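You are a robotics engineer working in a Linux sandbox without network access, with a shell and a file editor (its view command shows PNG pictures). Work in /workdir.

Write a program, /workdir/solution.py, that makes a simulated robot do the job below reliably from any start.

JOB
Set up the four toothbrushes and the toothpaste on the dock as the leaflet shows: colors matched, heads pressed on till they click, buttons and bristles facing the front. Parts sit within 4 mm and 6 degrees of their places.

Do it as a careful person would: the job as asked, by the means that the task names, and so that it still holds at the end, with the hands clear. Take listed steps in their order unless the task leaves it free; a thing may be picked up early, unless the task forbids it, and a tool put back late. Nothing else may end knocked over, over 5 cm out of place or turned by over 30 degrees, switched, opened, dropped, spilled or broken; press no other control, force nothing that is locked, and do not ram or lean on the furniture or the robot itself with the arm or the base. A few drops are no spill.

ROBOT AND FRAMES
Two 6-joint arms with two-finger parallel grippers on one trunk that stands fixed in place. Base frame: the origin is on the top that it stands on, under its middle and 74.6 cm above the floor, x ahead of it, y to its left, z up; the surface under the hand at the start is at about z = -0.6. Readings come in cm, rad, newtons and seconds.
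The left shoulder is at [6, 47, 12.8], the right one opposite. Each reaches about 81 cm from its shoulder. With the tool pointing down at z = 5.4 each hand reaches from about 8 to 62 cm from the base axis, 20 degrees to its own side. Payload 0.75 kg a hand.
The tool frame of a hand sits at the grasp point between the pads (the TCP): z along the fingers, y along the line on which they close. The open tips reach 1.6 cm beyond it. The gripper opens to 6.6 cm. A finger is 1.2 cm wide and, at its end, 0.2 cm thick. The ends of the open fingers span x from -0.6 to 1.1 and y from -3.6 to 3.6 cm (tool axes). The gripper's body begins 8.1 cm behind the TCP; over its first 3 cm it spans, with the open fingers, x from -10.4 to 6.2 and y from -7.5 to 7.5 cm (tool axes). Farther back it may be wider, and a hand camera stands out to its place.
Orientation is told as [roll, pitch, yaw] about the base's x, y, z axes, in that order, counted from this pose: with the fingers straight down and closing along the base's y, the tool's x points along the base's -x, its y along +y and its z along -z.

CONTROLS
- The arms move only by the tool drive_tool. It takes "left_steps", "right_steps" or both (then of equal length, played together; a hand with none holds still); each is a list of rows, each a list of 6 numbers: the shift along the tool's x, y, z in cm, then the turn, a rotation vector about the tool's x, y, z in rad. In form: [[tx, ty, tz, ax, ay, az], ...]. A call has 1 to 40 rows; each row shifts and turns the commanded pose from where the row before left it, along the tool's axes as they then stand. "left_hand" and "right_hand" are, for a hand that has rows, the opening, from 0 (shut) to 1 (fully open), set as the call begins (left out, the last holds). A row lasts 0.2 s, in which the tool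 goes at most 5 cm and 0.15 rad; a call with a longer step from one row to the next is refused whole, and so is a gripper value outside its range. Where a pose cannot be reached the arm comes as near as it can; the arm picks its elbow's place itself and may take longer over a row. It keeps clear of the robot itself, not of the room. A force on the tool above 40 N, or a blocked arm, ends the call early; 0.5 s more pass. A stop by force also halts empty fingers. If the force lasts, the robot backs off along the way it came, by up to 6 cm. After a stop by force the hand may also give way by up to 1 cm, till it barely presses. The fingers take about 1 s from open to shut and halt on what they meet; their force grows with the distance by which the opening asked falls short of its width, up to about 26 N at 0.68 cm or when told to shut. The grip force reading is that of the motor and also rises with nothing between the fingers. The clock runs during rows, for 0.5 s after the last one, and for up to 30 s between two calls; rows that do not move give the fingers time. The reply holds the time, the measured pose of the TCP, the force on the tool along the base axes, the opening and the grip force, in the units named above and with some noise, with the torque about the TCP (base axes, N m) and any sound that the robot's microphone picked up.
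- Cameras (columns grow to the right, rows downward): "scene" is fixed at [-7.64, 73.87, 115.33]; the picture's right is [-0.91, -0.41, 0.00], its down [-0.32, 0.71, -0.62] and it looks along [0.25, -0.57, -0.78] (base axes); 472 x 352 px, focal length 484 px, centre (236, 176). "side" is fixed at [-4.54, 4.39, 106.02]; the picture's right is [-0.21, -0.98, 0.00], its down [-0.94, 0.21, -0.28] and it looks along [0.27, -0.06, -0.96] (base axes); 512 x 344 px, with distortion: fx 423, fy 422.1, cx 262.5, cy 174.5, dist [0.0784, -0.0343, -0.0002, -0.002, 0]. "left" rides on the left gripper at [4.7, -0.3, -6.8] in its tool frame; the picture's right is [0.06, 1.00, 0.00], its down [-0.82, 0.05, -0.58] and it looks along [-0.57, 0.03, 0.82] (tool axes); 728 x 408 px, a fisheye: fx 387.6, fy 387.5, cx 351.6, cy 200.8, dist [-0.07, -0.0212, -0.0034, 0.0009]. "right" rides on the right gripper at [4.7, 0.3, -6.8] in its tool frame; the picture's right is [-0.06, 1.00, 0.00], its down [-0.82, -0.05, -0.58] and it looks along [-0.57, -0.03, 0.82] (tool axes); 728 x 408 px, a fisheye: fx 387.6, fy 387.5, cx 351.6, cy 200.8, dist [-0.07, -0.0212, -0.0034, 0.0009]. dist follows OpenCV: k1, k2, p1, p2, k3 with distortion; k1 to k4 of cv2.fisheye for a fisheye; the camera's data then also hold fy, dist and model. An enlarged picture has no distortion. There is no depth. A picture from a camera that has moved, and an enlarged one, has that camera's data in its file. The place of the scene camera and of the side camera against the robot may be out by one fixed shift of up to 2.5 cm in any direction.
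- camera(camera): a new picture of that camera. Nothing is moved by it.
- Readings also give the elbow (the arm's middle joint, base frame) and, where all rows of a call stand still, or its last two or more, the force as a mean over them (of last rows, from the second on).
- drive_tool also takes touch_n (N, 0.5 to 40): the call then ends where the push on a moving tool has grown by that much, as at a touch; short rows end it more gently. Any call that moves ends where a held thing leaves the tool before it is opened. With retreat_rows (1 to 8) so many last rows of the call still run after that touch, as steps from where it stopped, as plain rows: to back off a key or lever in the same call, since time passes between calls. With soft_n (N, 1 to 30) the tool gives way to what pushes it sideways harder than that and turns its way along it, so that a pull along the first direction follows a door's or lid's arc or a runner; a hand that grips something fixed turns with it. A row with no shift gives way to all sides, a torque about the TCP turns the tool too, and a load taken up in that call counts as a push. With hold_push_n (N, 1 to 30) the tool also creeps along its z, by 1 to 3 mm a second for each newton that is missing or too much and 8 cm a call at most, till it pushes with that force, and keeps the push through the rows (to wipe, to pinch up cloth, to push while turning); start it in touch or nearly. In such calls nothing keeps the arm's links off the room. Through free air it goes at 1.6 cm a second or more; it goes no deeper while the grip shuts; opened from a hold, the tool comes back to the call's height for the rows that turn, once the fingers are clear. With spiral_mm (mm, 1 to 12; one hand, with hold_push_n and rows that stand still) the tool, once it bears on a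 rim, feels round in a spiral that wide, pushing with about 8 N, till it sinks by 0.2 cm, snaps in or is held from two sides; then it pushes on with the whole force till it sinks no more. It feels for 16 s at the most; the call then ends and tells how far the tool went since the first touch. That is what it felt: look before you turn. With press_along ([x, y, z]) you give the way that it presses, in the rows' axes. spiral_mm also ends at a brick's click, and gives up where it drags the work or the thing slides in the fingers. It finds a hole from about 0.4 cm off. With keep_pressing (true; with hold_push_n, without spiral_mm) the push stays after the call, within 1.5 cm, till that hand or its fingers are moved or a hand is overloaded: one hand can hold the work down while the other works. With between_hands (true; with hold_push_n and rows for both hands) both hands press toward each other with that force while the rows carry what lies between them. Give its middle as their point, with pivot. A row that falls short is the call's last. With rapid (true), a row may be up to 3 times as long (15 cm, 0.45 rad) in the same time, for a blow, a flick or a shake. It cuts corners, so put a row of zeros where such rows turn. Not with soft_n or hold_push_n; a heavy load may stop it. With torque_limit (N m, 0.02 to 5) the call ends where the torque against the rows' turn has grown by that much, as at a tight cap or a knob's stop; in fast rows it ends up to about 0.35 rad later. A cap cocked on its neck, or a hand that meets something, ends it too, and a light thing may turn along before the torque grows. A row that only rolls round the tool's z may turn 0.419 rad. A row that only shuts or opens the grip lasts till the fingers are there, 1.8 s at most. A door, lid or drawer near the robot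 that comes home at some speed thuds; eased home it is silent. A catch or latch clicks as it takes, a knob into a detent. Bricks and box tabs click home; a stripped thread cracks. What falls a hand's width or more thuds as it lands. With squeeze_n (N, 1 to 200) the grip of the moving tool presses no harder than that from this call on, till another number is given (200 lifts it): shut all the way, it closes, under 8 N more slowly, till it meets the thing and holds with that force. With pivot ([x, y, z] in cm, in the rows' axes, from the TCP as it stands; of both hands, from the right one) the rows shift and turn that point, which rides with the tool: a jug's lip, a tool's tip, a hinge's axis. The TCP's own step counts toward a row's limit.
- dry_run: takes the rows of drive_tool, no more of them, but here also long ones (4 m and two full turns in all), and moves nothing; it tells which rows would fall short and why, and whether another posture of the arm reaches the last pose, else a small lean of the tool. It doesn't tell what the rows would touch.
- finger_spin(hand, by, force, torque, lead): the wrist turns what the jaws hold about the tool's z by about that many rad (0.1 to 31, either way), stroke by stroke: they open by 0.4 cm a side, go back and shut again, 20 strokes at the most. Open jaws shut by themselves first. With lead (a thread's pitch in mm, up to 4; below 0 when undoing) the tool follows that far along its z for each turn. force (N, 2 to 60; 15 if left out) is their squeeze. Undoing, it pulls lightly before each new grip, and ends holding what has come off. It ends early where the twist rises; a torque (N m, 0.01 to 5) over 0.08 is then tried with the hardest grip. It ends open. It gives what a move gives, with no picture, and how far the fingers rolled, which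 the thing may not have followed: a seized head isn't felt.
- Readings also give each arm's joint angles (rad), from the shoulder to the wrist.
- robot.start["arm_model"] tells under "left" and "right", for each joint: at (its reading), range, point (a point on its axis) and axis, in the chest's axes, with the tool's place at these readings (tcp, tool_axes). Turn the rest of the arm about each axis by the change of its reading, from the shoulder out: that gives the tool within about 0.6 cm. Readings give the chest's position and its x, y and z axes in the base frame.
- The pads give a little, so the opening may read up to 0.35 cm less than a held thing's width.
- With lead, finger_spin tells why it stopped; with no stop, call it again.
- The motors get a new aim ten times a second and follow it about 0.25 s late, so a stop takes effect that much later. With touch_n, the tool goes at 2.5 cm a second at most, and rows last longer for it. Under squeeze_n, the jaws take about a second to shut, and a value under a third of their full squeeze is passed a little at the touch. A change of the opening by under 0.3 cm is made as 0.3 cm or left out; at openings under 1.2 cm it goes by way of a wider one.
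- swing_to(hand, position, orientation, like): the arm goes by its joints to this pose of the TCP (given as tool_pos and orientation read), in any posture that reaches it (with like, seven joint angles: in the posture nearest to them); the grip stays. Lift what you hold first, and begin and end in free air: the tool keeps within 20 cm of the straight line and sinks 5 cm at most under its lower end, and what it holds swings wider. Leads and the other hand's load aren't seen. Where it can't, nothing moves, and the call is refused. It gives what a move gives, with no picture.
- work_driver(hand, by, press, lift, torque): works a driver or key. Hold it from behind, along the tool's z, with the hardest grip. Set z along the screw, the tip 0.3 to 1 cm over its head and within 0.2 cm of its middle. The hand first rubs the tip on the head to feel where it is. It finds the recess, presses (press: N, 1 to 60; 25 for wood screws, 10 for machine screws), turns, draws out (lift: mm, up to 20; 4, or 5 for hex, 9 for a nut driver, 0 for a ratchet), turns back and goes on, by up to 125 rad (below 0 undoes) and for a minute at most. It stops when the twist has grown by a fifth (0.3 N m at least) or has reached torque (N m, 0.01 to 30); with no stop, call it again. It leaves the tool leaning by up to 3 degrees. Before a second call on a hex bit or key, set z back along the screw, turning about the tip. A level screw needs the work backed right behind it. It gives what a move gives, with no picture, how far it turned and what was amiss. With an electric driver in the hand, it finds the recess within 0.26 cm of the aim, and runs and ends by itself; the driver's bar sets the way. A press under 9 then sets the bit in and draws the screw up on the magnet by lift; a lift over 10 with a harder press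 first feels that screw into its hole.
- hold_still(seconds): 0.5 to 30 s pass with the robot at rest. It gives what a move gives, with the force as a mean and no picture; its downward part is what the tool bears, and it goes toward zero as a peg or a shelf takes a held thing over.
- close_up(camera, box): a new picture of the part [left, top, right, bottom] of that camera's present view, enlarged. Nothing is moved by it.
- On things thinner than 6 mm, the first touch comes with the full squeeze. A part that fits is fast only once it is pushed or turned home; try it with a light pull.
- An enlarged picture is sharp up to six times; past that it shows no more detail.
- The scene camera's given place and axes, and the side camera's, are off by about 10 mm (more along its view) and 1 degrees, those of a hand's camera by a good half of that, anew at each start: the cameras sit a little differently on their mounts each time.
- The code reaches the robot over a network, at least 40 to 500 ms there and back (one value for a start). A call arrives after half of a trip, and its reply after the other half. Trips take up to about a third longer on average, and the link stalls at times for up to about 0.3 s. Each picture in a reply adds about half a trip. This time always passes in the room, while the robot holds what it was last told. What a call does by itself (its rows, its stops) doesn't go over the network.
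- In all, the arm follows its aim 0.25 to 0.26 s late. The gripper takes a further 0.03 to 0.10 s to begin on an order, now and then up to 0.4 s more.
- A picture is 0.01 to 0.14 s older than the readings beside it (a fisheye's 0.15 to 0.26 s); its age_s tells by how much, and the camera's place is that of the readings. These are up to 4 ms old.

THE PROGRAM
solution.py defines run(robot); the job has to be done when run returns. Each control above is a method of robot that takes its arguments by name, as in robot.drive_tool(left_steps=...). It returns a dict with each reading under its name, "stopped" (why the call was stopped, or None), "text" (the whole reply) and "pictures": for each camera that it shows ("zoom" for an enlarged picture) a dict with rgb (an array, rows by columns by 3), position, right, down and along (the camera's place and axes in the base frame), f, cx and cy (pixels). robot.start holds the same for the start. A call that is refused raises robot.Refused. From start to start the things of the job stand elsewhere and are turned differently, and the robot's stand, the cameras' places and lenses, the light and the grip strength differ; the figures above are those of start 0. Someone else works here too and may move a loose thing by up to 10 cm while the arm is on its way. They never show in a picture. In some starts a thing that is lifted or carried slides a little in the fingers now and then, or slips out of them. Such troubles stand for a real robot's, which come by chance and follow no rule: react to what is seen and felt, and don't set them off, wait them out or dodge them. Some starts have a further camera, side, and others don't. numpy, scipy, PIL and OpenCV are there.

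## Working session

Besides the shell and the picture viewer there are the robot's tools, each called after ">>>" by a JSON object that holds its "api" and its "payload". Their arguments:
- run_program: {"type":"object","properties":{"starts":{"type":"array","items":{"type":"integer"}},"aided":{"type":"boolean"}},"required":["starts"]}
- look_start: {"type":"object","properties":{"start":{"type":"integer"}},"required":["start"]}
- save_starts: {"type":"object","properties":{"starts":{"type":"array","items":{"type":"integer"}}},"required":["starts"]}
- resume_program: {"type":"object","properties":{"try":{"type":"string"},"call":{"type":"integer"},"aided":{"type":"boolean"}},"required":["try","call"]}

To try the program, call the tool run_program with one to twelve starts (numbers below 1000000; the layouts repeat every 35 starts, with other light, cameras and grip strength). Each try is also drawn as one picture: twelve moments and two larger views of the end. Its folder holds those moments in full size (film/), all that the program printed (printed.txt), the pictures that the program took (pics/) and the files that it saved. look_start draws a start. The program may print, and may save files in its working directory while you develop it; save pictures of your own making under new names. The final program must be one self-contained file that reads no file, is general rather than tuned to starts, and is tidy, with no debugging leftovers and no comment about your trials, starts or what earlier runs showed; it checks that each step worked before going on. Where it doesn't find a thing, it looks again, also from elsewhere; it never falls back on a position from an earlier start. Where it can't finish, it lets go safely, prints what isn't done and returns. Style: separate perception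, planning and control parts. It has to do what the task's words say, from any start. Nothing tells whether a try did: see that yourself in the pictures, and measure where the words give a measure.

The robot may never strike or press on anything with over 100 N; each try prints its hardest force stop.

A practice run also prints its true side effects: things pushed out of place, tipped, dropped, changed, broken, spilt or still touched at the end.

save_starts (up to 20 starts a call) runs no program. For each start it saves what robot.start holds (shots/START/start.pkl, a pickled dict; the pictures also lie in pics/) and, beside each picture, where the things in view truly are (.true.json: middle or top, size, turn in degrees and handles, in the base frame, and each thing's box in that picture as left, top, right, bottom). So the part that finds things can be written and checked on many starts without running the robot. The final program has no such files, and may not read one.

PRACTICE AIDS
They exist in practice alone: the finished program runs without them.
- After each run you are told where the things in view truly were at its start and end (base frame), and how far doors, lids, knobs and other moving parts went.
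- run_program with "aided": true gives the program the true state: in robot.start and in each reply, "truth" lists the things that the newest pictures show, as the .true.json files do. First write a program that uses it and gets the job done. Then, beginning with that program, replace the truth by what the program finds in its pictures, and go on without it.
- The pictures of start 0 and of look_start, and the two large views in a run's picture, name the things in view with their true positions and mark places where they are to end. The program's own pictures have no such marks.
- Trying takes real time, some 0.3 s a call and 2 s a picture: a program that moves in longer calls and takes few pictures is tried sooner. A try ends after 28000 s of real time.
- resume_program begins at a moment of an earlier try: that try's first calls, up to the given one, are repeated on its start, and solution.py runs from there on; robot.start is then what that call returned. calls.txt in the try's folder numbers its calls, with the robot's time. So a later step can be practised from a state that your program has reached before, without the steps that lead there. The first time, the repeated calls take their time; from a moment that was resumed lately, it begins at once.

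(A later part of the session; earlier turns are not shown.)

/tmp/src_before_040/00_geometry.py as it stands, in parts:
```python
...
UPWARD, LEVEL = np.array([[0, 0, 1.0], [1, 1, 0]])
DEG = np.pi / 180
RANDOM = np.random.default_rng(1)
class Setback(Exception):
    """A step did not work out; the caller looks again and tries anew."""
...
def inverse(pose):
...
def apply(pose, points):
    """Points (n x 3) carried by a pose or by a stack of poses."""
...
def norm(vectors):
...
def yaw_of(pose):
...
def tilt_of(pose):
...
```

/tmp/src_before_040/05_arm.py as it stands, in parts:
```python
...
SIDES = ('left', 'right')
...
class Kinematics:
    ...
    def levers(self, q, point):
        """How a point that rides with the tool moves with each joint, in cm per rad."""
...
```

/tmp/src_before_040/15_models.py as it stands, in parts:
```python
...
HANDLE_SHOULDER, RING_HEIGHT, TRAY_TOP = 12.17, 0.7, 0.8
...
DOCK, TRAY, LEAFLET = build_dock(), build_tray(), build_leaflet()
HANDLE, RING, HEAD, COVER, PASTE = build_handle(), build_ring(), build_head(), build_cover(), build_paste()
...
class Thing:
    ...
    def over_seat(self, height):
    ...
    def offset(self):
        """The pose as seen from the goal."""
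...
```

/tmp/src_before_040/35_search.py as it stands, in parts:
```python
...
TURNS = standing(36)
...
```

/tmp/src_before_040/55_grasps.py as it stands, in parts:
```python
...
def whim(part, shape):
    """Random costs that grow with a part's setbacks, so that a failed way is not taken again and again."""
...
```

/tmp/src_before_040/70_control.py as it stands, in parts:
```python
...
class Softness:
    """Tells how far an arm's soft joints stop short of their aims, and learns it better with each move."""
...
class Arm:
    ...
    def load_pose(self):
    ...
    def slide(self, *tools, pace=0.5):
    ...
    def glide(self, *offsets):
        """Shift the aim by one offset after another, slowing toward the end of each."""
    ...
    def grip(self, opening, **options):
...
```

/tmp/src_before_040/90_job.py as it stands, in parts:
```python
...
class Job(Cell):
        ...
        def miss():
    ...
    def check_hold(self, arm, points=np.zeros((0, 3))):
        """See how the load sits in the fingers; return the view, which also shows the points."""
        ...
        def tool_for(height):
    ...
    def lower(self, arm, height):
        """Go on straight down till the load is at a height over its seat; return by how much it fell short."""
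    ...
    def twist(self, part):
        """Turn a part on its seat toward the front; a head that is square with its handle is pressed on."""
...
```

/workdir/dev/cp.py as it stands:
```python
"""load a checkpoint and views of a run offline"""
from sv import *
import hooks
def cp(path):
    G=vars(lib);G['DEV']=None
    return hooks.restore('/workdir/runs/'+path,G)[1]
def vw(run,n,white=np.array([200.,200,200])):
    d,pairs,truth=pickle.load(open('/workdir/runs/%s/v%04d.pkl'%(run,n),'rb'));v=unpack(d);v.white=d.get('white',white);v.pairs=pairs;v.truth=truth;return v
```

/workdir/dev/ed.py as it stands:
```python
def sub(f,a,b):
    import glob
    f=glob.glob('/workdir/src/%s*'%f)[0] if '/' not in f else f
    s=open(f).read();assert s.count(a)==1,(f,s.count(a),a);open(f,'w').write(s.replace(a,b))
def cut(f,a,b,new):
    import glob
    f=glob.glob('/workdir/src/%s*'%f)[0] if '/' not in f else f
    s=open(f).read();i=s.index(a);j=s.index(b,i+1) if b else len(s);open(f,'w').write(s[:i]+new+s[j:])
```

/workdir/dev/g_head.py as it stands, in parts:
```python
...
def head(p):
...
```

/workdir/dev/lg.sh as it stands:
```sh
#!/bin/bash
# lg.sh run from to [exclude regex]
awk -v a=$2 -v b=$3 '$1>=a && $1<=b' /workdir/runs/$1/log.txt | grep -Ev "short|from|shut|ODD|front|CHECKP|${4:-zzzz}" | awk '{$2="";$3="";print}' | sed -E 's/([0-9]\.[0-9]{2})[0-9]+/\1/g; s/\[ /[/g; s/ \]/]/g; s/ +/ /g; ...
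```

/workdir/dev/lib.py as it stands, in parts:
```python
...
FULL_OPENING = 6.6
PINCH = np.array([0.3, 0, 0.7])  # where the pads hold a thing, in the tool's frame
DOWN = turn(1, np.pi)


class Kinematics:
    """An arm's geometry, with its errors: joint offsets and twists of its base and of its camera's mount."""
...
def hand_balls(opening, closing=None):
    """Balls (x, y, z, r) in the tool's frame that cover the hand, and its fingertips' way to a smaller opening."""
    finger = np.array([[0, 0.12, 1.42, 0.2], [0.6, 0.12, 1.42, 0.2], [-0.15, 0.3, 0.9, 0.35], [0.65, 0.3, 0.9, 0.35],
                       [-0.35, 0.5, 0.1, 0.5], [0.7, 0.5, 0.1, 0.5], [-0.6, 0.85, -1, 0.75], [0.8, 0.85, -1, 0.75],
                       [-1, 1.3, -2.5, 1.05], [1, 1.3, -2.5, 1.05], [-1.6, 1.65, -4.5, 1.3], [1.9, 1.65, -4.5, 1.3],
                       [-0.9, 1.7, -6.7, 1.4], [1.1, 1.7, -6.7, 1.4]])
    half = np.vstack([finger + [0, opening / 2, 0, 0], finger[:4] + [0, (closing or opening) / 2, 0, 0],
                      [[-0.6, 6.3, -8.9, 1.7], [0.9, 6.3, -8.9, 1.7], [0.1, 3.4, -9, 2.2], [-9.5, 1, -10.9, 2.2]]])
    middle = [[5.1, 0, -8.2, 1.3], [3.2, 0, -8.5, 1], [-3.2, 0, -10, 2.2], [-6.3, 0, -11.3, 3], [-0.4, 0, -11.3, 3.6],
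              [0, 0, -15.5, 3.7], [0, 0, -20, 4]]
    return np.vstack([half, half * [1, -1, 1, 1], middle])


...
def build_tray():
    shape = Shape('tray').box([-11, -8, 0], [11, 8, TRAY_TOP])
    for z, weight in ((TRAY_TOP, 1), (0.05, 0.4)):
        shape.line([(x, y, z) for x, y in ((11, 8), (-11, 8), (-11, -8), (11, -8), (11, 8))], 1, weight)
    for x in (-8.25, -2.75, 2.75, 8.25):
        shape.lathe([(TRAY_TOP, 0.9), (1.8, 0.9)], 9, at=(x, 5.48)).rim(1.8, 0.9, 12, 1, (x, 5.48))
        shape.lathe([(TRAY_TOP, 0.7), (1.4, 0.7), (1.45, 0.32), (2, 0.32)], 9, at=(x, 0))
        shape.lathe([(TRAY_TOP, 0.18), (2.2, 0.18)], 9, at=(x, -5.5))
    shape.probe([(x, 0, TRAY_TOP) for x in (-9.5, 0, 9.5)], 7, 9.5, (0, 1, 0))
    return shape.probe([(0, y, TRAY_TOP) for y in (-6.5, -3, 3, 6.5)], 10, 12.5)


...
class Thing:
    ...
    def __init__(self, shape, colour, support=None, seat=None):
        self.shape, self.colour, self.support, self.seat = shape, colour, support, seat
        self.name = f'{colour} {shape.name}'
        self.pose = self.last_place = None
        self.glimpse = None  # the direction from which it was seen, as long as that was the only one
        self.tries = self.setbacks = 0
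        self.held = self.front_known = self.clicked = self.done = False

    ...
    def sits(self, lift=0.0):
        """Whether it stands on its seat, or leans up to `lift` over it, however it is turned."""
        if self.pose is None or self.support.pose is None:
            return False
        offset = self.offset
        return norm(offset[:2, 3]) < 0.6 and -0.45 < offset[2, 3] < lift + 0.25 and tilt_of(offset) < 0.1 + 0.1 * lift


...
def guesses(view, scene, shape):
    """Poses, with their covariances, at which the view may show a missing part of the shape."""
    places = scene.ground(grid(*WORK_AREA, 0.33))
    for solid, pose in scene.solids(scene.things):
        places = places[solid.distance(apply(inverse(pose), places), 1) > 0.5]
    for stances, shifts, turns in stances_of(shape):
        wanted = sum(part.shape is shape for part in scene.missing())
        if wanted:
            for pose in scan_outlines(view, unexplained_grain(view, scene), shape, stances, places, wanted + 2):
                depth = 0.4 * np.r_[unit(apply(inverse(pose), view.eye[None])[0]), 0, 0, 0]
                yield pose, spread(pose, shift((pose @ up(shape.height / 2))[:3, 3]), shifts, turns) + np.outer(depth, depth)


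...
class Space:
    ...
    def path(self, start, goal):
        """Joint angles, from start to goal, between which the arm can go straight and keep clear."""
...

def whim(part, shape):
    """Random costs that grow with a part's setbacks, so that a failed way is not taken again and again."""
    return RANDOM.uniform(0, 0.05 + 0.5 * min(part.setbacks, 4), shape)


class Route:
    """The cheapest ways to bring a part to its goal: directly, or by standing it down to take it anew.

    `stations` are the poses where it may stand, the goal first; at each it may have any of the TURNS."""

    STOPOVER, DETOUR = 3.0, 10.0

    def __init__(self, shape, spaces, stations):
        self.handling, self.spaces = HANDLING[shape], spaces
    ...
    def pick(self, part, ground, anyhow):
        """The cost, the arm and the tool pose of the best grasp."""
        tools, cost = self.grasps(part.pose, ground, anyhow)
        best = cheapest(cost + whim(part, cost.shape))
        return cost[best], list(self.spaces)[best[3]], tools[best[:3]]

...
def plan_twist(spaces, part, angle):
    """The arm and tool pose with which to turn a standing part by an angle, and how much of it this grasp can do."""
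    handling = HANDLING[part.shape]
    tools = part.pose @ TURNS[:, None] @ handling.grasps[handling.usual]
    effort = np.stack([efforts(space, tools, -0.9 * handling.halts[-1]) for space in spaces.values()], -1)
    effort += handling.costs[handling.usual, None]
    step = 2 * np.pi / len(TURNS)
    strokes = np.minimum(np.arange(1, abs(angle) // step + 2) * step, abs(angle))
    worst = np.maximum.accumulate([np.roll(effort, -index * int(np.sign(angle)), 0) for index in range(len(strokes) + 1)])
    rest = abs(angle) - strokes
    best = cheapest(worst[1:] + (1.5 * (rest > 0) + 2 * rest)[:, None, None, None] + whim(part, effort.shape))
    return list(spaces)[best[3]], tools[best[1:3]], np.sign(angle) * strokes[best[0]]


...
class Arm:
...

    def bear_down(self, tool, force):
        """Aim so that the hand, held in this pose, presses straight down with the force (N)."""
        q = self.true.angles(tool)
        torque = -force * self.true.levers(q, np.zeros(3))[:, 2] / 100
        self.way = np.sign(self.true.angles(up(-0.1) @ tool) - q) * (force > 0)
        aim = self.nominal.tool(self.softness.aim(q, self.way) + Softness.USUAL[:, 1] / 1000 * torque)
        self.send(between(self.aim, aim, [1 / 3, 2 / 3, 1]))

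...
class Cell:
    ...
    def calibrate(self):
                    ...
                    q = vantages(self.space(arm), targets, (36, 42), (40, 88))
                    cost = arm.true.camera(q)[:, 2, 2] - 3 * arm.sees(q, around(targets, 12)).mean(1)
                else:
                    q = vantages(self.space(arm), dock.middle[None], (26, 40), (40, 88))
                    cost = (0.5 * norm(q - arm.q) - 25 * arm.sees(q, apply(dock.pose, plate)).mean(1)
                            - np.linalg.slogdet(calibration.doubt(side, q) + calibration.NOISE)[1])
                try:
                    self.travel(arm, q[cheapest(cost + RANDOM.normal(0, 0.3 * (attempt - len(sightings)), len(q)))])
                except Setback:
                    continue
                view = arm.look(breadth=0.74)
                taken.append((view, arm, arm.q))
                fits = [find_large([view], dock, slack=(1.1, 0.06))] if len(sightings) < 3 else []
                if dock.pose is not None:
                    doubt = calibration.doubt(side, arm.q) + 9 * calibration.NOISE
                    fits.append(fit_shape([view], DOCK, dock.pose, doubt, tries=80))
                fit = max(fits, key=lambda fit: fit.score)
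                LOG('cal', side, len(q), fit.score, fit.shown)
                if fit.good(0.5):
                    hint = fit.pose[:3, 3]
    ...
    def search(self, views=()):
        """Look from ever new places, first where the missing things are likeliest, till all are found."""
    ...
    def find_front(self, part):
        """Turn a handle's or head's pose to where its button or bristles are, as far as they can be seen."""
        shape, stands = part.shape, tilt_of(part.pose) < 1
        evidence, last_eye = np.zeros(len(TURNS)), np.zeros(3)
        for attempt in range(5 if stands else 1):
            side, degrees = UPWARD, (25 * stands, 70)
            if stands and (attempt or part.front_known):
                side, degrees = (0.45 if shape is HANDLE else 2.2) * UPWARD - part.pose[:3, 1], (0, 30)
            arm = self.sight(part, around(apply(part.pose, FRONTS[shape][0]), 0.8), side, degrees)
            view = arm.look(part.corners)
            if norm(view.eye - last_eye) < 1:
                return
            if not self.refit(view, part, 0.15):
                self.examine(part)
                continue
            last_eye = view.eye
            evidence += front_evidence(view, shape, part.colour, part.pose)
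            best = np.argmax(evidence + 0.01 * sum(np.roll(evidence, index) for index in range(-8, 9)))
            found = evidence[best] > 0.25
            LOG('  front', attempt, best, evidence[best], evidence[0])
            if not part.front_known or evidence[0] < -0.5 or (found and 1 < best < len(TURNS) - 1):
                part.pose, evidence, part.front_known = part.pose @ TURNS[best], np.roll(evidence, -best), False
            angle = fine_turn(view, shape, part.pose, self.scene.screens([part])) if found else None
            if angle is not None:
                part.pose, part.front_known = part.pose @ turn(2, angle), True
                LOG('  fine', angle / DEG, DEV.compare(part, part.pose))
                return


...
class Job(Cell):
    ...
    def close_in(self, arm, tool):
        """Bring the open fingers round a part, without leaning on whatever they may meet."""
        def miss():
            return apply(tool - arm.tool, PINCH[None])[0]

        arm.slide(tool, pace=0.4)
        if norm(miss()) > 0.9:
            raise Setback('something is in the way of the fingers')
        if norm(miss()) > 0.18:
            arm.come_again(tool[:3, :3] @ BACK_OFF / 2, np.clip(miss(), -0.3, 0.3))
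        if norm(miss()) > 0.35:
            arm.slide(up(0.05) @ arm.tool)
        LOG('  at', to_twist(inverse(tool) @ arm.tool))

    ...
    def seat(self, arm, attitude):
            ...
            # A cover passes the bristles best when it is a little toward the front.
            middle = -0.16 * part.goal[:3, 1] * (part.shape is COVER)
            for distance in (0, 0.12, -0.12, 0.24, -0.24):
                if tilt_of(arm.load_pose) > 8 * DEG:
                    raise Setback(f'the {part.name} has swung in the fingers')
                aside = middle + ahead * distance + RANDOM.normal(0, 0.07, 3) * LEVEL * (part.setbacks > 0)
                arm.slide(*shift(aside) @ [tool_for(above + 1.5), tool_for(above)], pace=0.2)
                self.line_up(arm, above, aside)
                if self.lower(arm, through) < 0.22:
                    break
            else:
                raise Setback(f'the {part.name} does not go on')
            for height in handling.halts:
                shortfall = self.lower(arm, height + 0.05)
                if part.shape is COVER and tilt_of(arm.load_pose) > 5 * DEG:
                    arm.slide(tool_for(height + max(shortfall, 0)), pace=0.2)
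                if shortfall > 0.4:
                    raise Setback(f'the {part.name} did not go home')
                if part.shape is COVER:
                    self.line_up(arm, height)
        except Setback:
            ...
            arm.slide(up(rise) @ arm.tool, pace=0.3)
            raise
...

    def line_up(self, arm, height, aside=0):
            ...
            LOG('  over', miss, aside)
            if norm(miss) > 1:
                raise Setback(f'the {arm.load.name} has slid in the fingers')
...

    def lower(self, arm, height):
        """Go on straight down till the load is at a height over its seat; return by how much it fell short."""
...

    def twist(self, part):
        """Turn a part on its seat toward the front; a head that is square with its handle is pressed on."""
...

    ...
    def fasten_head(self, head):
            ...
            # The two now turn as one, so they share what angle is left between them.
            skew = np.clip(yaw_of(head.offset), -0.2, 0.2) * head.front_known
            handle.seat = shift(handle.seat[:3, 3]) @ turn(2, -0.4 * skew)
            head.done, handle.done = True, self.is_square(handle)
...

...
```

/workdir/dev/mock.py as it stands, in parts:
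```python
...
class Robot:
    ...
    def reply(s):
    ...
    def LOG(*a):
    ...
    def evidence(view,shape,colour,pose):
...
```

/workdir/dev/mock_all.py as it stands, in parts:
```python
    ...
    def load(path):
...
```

```bash
cd /workdir; PYTHONPATH=dev python3 - <<'E'
from ed import sub,cut
sub('05','''PINCH = np.array([0.3, 0, 0.7])  # where the pads hold a thing, in the tool's frame
''','''PINCH = np.array([0.3, 0, 0.7])  # where the pads hold a thing, in the tool's frame
TIPS = np.array([0.3, 0, 1.6])   # midway between the fingers' ends
''')
cut('05','    half = np.vstack([finger +','    middle = [[5.1','''    closing = closing or opening
    half = np.vstack([finger + [0, opening / 2, 0, 0], finger[:4] + [0, closing / 2, 0, 0],
                      finger[:2].mean(0) + [0, (opening + closing) / 4, 0, 0],
                      [[-0.6, 6.3, -8.9, 1.7], [0.9, 6.3, -8.9, 1.7], [0.1, 3.4, -9, 2.2], [-9.5, 1, -10.9, 2.2]]])
''')
sub('15','(TRAY_TOP, 0.18), (2.2, 0.18)','(TRAY_TOP, 0.25), (2.2, 0.25)')
sub('15','''        self.tries = self.setbacks = 0
''','''        self.fumbles = []    # where the fingertips were when taking it failed
        self.tries = self.setbacks = 0
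''')
sub('15','''        offset = self.offset
        return norm(offset[:2, 3]) < 0.6 and -0.45 < offset[2, 3] < lift + 0.25 and tilt_of(offset) < 0.1 + 0.1 * lift''','''        offset, highest = self.offset, lift + (0.5 if self.support.shape is DOCK else 0.25)
        return norm(offset[:2, 3]) < 0.6 and -0.45 < offset[2, 3] < highest and tilt_of(offset) < 0.1 + 0.1 * lift''')
sub('37','apply(inverse(pose), places), 1) > 0.5]','apply(inverse(pose), places + 1.8 * UPWARD), 1) > 0.5]')
cut('55','def whim(','class Route','''def misgivings(part, tools):
    """Costs of tool poses for each arm that keep a failed way of taking a part from being tried again and again."""
    tips = apply(tools, TIPS[None])
    return (RANDOM.uniform(0, 0.05 + 0.5 * min(part.setbacks, 4), tools.shape[:-2] + (len(SIDES),))
            + sum(3 * np.exp(-norm(tips - place) / 0.6) for place in part.fumbles))


''')
sub('55','cost + whim(part, cost.shape))','cost + misgivings(part, tools))')
sub('55','+ whim(part, effort.shape))','+ misgivings(part, tools))')
sub('70','''    def bear_down(''','''    def give(self, force):
        """How far the hand yields to a force (N) from below."""
        return force * Softness.USUAL[:, 1] / 1000 @ self.true.levers(self.q, TIPS)[:, 2] ** 2 / 100

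    def bear_down(''')
sub('80','''            if not part.front_known or evidence[0] < -0.5 or (found and 1 < best < len(TURNS) - 1):''','''            elsewhere = found and 1 < best < len(TURNS) - 1 and (attempt or evidence[0] < 0.75 * evidence[best])
            if not part.front_known or evidence[0] < -0.5 or elsewhere:''')
sub('90','''        except Setback:
            arm.grip(handling.opening)
''','''        except Setback:
            part.fumbles.append(apply(tool, TIPS[None]))
            arm.grip(handling.opening)
''')
sub('90','''        arm.slide(tool, pace=0.4)
        if norm(miss()) > 0.9:''','''        arm.slide(tool, pace=0.3)
        if norm(miss()) > 0.9 or -miss()[2] > 0.1 + arm.give(15):''')
sub('90','''                if self.lower(arm, through) < 0.22:
                    break''','''                if self.lower(arm, through, 0.22):
                    break''')
cut('90','''                shortfall = self.lower(arm, height + 0.05)''','''                if part.shape is COVER:
                    self.line_up''','''                arrived = self.lower(arm, height + 0.05, 0.4, centring=part.shape is COVER)
                if part.shape is COVER and tilt_of(arm.load_pose) > 5 * DEG:
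                    arm.slide(tool_for(max(height, (arm.load_pose - part.goal)[2, 3])), pace=0.2)
                if not arrived:
                    raise Setback(f'the {part.name} did not go home')
''')
sub('90','if norm(miss) > 1:','if norm(miss * [1, 1, 0.6]) > 1:')
cut('90','    def lower(','    def twist(','''    def lower(self, arm, height, allowed, centring=False):
        """Go on down till the load is at a height over its seat; return whether it fell short by less than allowed."""
        target = arm.load.over_seat(height)
        for _ in range(2):
            way = target - arm.load_pose[:3, 3]
            arm.glide(way * [centring, centring, way[2] < 0])
            self.check_hold(arm)
            LOG('  down', height, (arm.load_pose - arm.load.goal)[:3, 3], 'tilt %.1f' % (tilt_of(arm.load_pose) / DEG), arm.reply[arm.side + '_force'])
            shortfall = arm.load_pose[2, 3] - target[2]
            if not allowed < shortfall < 1.6 * allowed:  # a near miss may be no more than the joints' friction
                break
        return shortfall < allowed

''')
sub('90','''            skew = np.clip(yaw_of(head.offset), -0.2, 0.2) * head.front_known
''','''            skew = yaw_of(head.offset) * (head.front_known and abs(yaw_of(head.offset)) < 0.15)
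''')
E
python3 dev/build.py e_step; cat dev/mock.py | head -30; ls runs | tail -12; time python3 dev/mock.py '037_start1' 2>&1 | tail -5
```

```text
"""offline run of the job's logic and planning from a setup checkpoint: ideal arm, stubbed perception"""
import sys; sys.path.insert(0,'/workdir/dev')
from cp import *
import re,time,glob,collections,traceback
class Robot:
    Refused=KeyboardInterrupt
    def __init__(s,no):
        s.start=pickle.load(open(f'/workdir/shots/0/start.pkl','rb'));s.t=0;s.width={k:6.6 for k in SIDES};s.T={};s.want=0
    def reply(s):
        r=dict(stopped=None,text='',heard='snap' if s.press else None)
        for k,T in s.T.items():
            p=inverse(BASE_HEIGHT)@T@DOWN
            r.update({k+'_tool_pos':p[:3,3],k+'_orientation':Rotation.from_matrix(p[:3,:3]).as_euler('xyz'),k+'_width':s.width[k],k+'_force':0,k+'_grasp_force':0})
        return r
    def drive_tool(s,**k):
        s.press=any(f.name=='press' for f in traceback.extract_stack(limit=5))
        for side in SIDES:
            for row in k.get(side+'_steps',[]): s.T[side]=s.T[side]@from_twist(row);s.t+=.2
            if side+'_hand' in k: s.width[side]=6.6*k[side+'_hand'] or s.want
        s.t+=.8;return s.reply()
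    def close_up(s,camera,box):
        T=inverse(BASE_HEIGHT)@s.T[camera]@s.job.arms[camera].nominal.mount
        return {'pictures':{'zoom':dict(rgb=np.zeros((60,60,3),np.uint8),f=40,cx=30,cy=30,position=T[:3,3],right=T[:3,0],down=T[:3,1],along=T[:3,2])}}
def play(run,verbose=0):
    log=open('/workdir/runs/%s/log.txt'%run).read();n=int(re.search(r'(\d+) .*CHECKPOINT setup',log)[1]);old=cp('%s/cp%04d.pkl'%(run,n))
    lib.Softness.USUAL=lib.Softness.USUAL*0
    r=Robot(0);j=r.job=lib.Job(r);j.scene.bases=old.scene.bases;count=collections.Counter();worst=collections.defaultdict(float)
    for a,b in zip(j.scene.things,old.scene.things): a.pose=b.pose
    for k,a in j.arms.items():
        b=old.arms[k];a.nominal,a.true,a.q,a.lens=b.nominal,b.true,b.q,b.lens;a.aim=r.T[k]=a.nominal.tool(a.q)
037_start4
037_start6
037_start7
038_start0
039_start13
039_start17
039_start29
039_start30
039_start36
039_start39
039_start42
039_start9
037_start1 sim 870 cpu 24 {'PICK': 17, 'TWIST': 5, 'SETBACK': 0} {'handle': 0.9, 'ring': 0.7, 'head': 5.2, 'cover': 1.7, 'toothpaste': 1.8} []
real	0m25.325s
user	0m24.535s
sys	0m0.539s
```

```bash
cd /workdir; grep -m3 -n "^.*PICK" runs/039_start9/log.txt; grep -m3 "short.* 0.4 " runs/039_start9/log.txt; cat > dev/give.py <<'E'
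import sys,re,glob; sys.path.insert(0,'/workdir/dev')
from lib import *
K=Kinematics(np.zeros(3),np.eye(4)); rows=[]
for f in glob.glob('/workdir/runs/03[79]_*/log.txt'):
    q=None
    for l in open(f):
        if 'PICK' in l or 'TWIST' in l:
            q=np.array(re.findall(r'\[([^\]]*)\]',l)[-1].split(),float)
        m=re.search(r'short \w+ 0.4 .*\[([^\]]*)\]$',l.strip())
        if m and q is not None:
            miss=np.array(m[1].split(),float); g=Softness.USUAL[:,1]/1000@K.levers(q,TIPS)[:,2]**2/100
            rows.append((-miss[2]-0.1-15*g,-miss[2],1/g,f.split('/')[-2],l.split()[0]))
rows.sort(reverse=True);print(len(rows))
for r in rows[:16]: print('%.2f miss %.2f k %.0f'%r[:3],*r[3:])
print(np.percentile([r[2] for r in rows],[5,50,95,100]))
E
python3 dev/give.py
```

```text
235: 283  768.9    75 PICK orange handle 0.668 left 1 pitch 77.797 [20.964 21.962 11.5  ] [-1.012 -0.241  2.274 -0.029  0.93   0.492]
308: 333  849.8    79 PICK green handle 0.338 left 1 pitch 51.963 [25.583 44.728  6.974] [ 0.412 -0.136  2.499 -0.51   1.235  2.453]
355: 366  913.7    81 PICK pink handle 0.69 left 1 pitch 77.929 [18.388 27.73  11.496] [-0.93  -0.448  2.443 -0.076  1.     0.765]
 287  777.3    75     short left 0.4 [ 2 -1 -1  0 -2  6] [-1  1  1  1 -1 -1] [ 0.09 -0.03  0.06]
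 309  813.7    76     short left 0.3 [ -1   0 -13   2   9  -3] [-1 -1 -1 -1  1  1] [ 0.06 -0.1   0.4 ]
 337  861.0    79     short left 0.4 [-6 -2  4  2 -6 -5] [-1 -1  1 -1 -1 -1] [-0.07 -0.07 -0.09]
320
0.59 miss 1.44 k 20 039_start29 578
-0.11 miss 0.28 k 51 039_start30 727
-0.11 miss 0.28 k 51 039_start30 741
-0.13 miss 0.26 k 52 039_start30 754
-0.14 miss 0.26 k 50 039_start30 780
-0.14 miss 0.25 k 51 039_start30 701
-0.15 miss 0.24 k 51 039_start30 676
-0.17 miss 0.23 k 50 039_start30 689
-0.20 miss 0.20 k 50 039_start30 714
-0.26 miss 0.20 k 42 039_start39 592
-0.30 miss 0.09 k 52 039_start13 1116
-0.32 miss 0.04 k 57 039_start39 855
-0.32 miss 0.05 k 55 039_start13 1079
-0.33 miss 0.16 k 38 037_start2 481
-0.37 miss -0.00 k 55 037_start0 793
-0.38 miss 0.01 k 52 039_start30 523
[ 6.92339896 17.3621506  47.52343997 67.13857818]
```

```bash
cd /workdir; sed -i 's/rows.append((-miss\[2\]-0.1-15\*g,/rows.append((-miss[2]\/g,/' dev/give.py; python3 dev/give.py; grep -n "stopped" runs/039_start30/log.txt | cut -c1-200 | head -4; sh dev/lg.sh 039_start30 674 682 | cut -c1-200
```

```text
320
28.99 miss 1.44 k 20 039_start29 578
14.29 miss 0.28 k 51 039_start30 727
14.29 miss 0.28 k 51 039_start30 741
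13.52 miss 0.26 k 52 039_start30 754
12.93 miss 0.26 k 50 039_start30 780
12.74 miss 0.25 k 51 039_start30 701
12.26 miss 0.24 k 51 039_start30 676
11.42 miss 0.23 k 50 039_start30 689
9.92 miss 0.20 k 50 039_start30 714
8.36 miss 0.20 k 42 039_start39 592
6.16 miss 0.16 k 38 037_start2 481
4.67 miss 0.09 k 52 039_start13 1116
4.60 miss 0.25 k 18 037_start6 510
3.87 miss 0.43 k 9 039_start39 544
3.77 miss 0.21 k 18 039_start13 805
3.77 miss 0.17 k 22 037_start0 695
[ 6.92339896 17.3621506  47.52343997 67.13857818]
946: 677 1013.1    87 ODD drive_tool ['stops so far: 1, the hardest at 41 N', 'stopped in row 14 (right hand): the force on the tool passed its limit at 41 N (the readings are from after the stop); th
951: 680 1016.6    88 SETBACK the right arm was stopped: stopped in row 14 (right hand): the force on the tool passed its limit at 41 N (the readings are from after the stop); the commanded pose is no
967: 690 1037.2    88 ODD drive_tool ['stops so far: 2, the hardest at 41 N', 'stopped in row 14 (right hand): the force on the tool passed its limit at 40 N (the readings are from after the stop); th
972: 693 1040.7    88 SETBACK the right arm was stopped: stopped in row 14 (right hand): the force on the tool passed its limit at 40 N (the readings are from after the stop); the commanded pose is no
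675 refit orange head .92 1.0 [-.01 -.07 .11] tilt 94.3
```

```bash
cd /workdir; PYTHONPATH=dev python3 - <<'E'
from ed import sub,cut
sub('90','-miss()[2] > 0.1 + arm.give(15)','-miss()[2] > arm.give(9)')
E
python3 dev/build.py e_step; cd dev; time python3 mock_all.py 30 17 18 32 2>&1 | tail -12 | cut -c1-250; cat limit.txt steps.txt; cat resume.txt
```

```text
Trying anew: something is in the way of the fingers
Trying anew: something is in the way of the fingers
Trying anew: something is in the way of the fingers
Trying anew: something is in the way of the fingers
Trying anew: something is in the way of the fingers
Trying anew: something is in the way of the fingers
Trying anew: something is in the way of the fingers
Trying anew: something is in the way of the fingers
Trying anew: something is in the way of the fingers
Trying anew: something is in the way of the fingers
STUCK limit
037_start4 sim 726 cpu 19 {'PICK': 21, 'TWIST': 7, 'SETBACK': 15} {'handle': 0.7, 'ring': 4.0, 'head': 3.0} ['blue head', 'pink head', 'green head', 'orange head', 'clear cover', 'clear cover', 'clear cover', 'clear cover', 'teal toothpaste']
3500,10
5
/workdir/runs/021_start5/cp0259.pkl
real	1m23.126s
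user	1m20.256s
sys	0m1.786s
```

```bash
cd /workdir; PYTHONPATH=dev python3 - <<'E'
from ed import sub,cut
sub('90','-miss()[2] > arm.give(9)','-miss()[2] > max(arm.give(9), 0.15)')
E
python3 dev/build.py e_step; cd dev; (python3 mock_all.py 30 17 8 10 2>&1 | tail -12 | cut -c1-250) & python3 mock_all.py 18 32 60 11 2>&1 | tail -12 | cut -c1-250; wait
```

```text
18 037_start0 sim 857 cpu 20 {'PICK': 17, 'TWIST': 4, 'SETBACK': 0} {'handle': 0.7, 'ring': 1.5, 'head': 1.5, 'cover': 2.2, 'toothpaste': 0.7} []
32 037_start1 sim 878 cpu 21 {'PICK': 19, 'TWIST': 5, 'SETBACK': 0} {'handle': 0.6, 'ring': 4.0, 'head': 2.4, 'cover': 3.6, 'toothpaste': 0.3} []
60 037_start2 sim 844 cpu 25 {'PICK': 17, 'TWIST': 5, 'SETBACK': 0} {'handle': 0.7, 'ring': 0.9, 'head': 3.4, 'cover': 1.5, 'toothpaste': 0.7} []
11 037_start4 sim 868 cpu 22 {'PICK': 17, 'TWIST': 5, 'SETBACK': 0} {'handle': 0.7, 'ring': 0.8, 'head': 2.5, 'cover': 2.5, 'toothpaste': 0.2} []
30 037_start0 sim 805 cpu 22 {'PICK': 18, 'TWIST': 4, 'SETBACK': 0} {'handle': 0.4, 'ring': 0.7, 'head': 0.5, 'cover': 3.5, 'toothpaste': 0.3} []
17 037_start1 sim 850 cpu 22 {'PICK': 18, 'TWIST': 4, 'SETBACK': 0} {'handle': 0.7, 'ring': 0.7, 'head': 2.2, 'cover': 13.2, 'toothpaste': 0.8} []
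8 037_start2 sim 863 cpu 25 {'PICK': 17, 'TWIST': 5, 'SETBACK': 0} {'handle': 0.9, 'ring': 1.2, 'head': 3.0, 'cover': 2.1, 'toothpaste': 0.6} []
10 037_start4 sim 838 cpu 21 {'PICK': 18, 'TWIST': 5, 'SETBACK': 0} {'handle': 0.7, 'ring': 3.6, 'head': 3.0, 'cover': 3.5, 'toothpaste': 0.3} []
```

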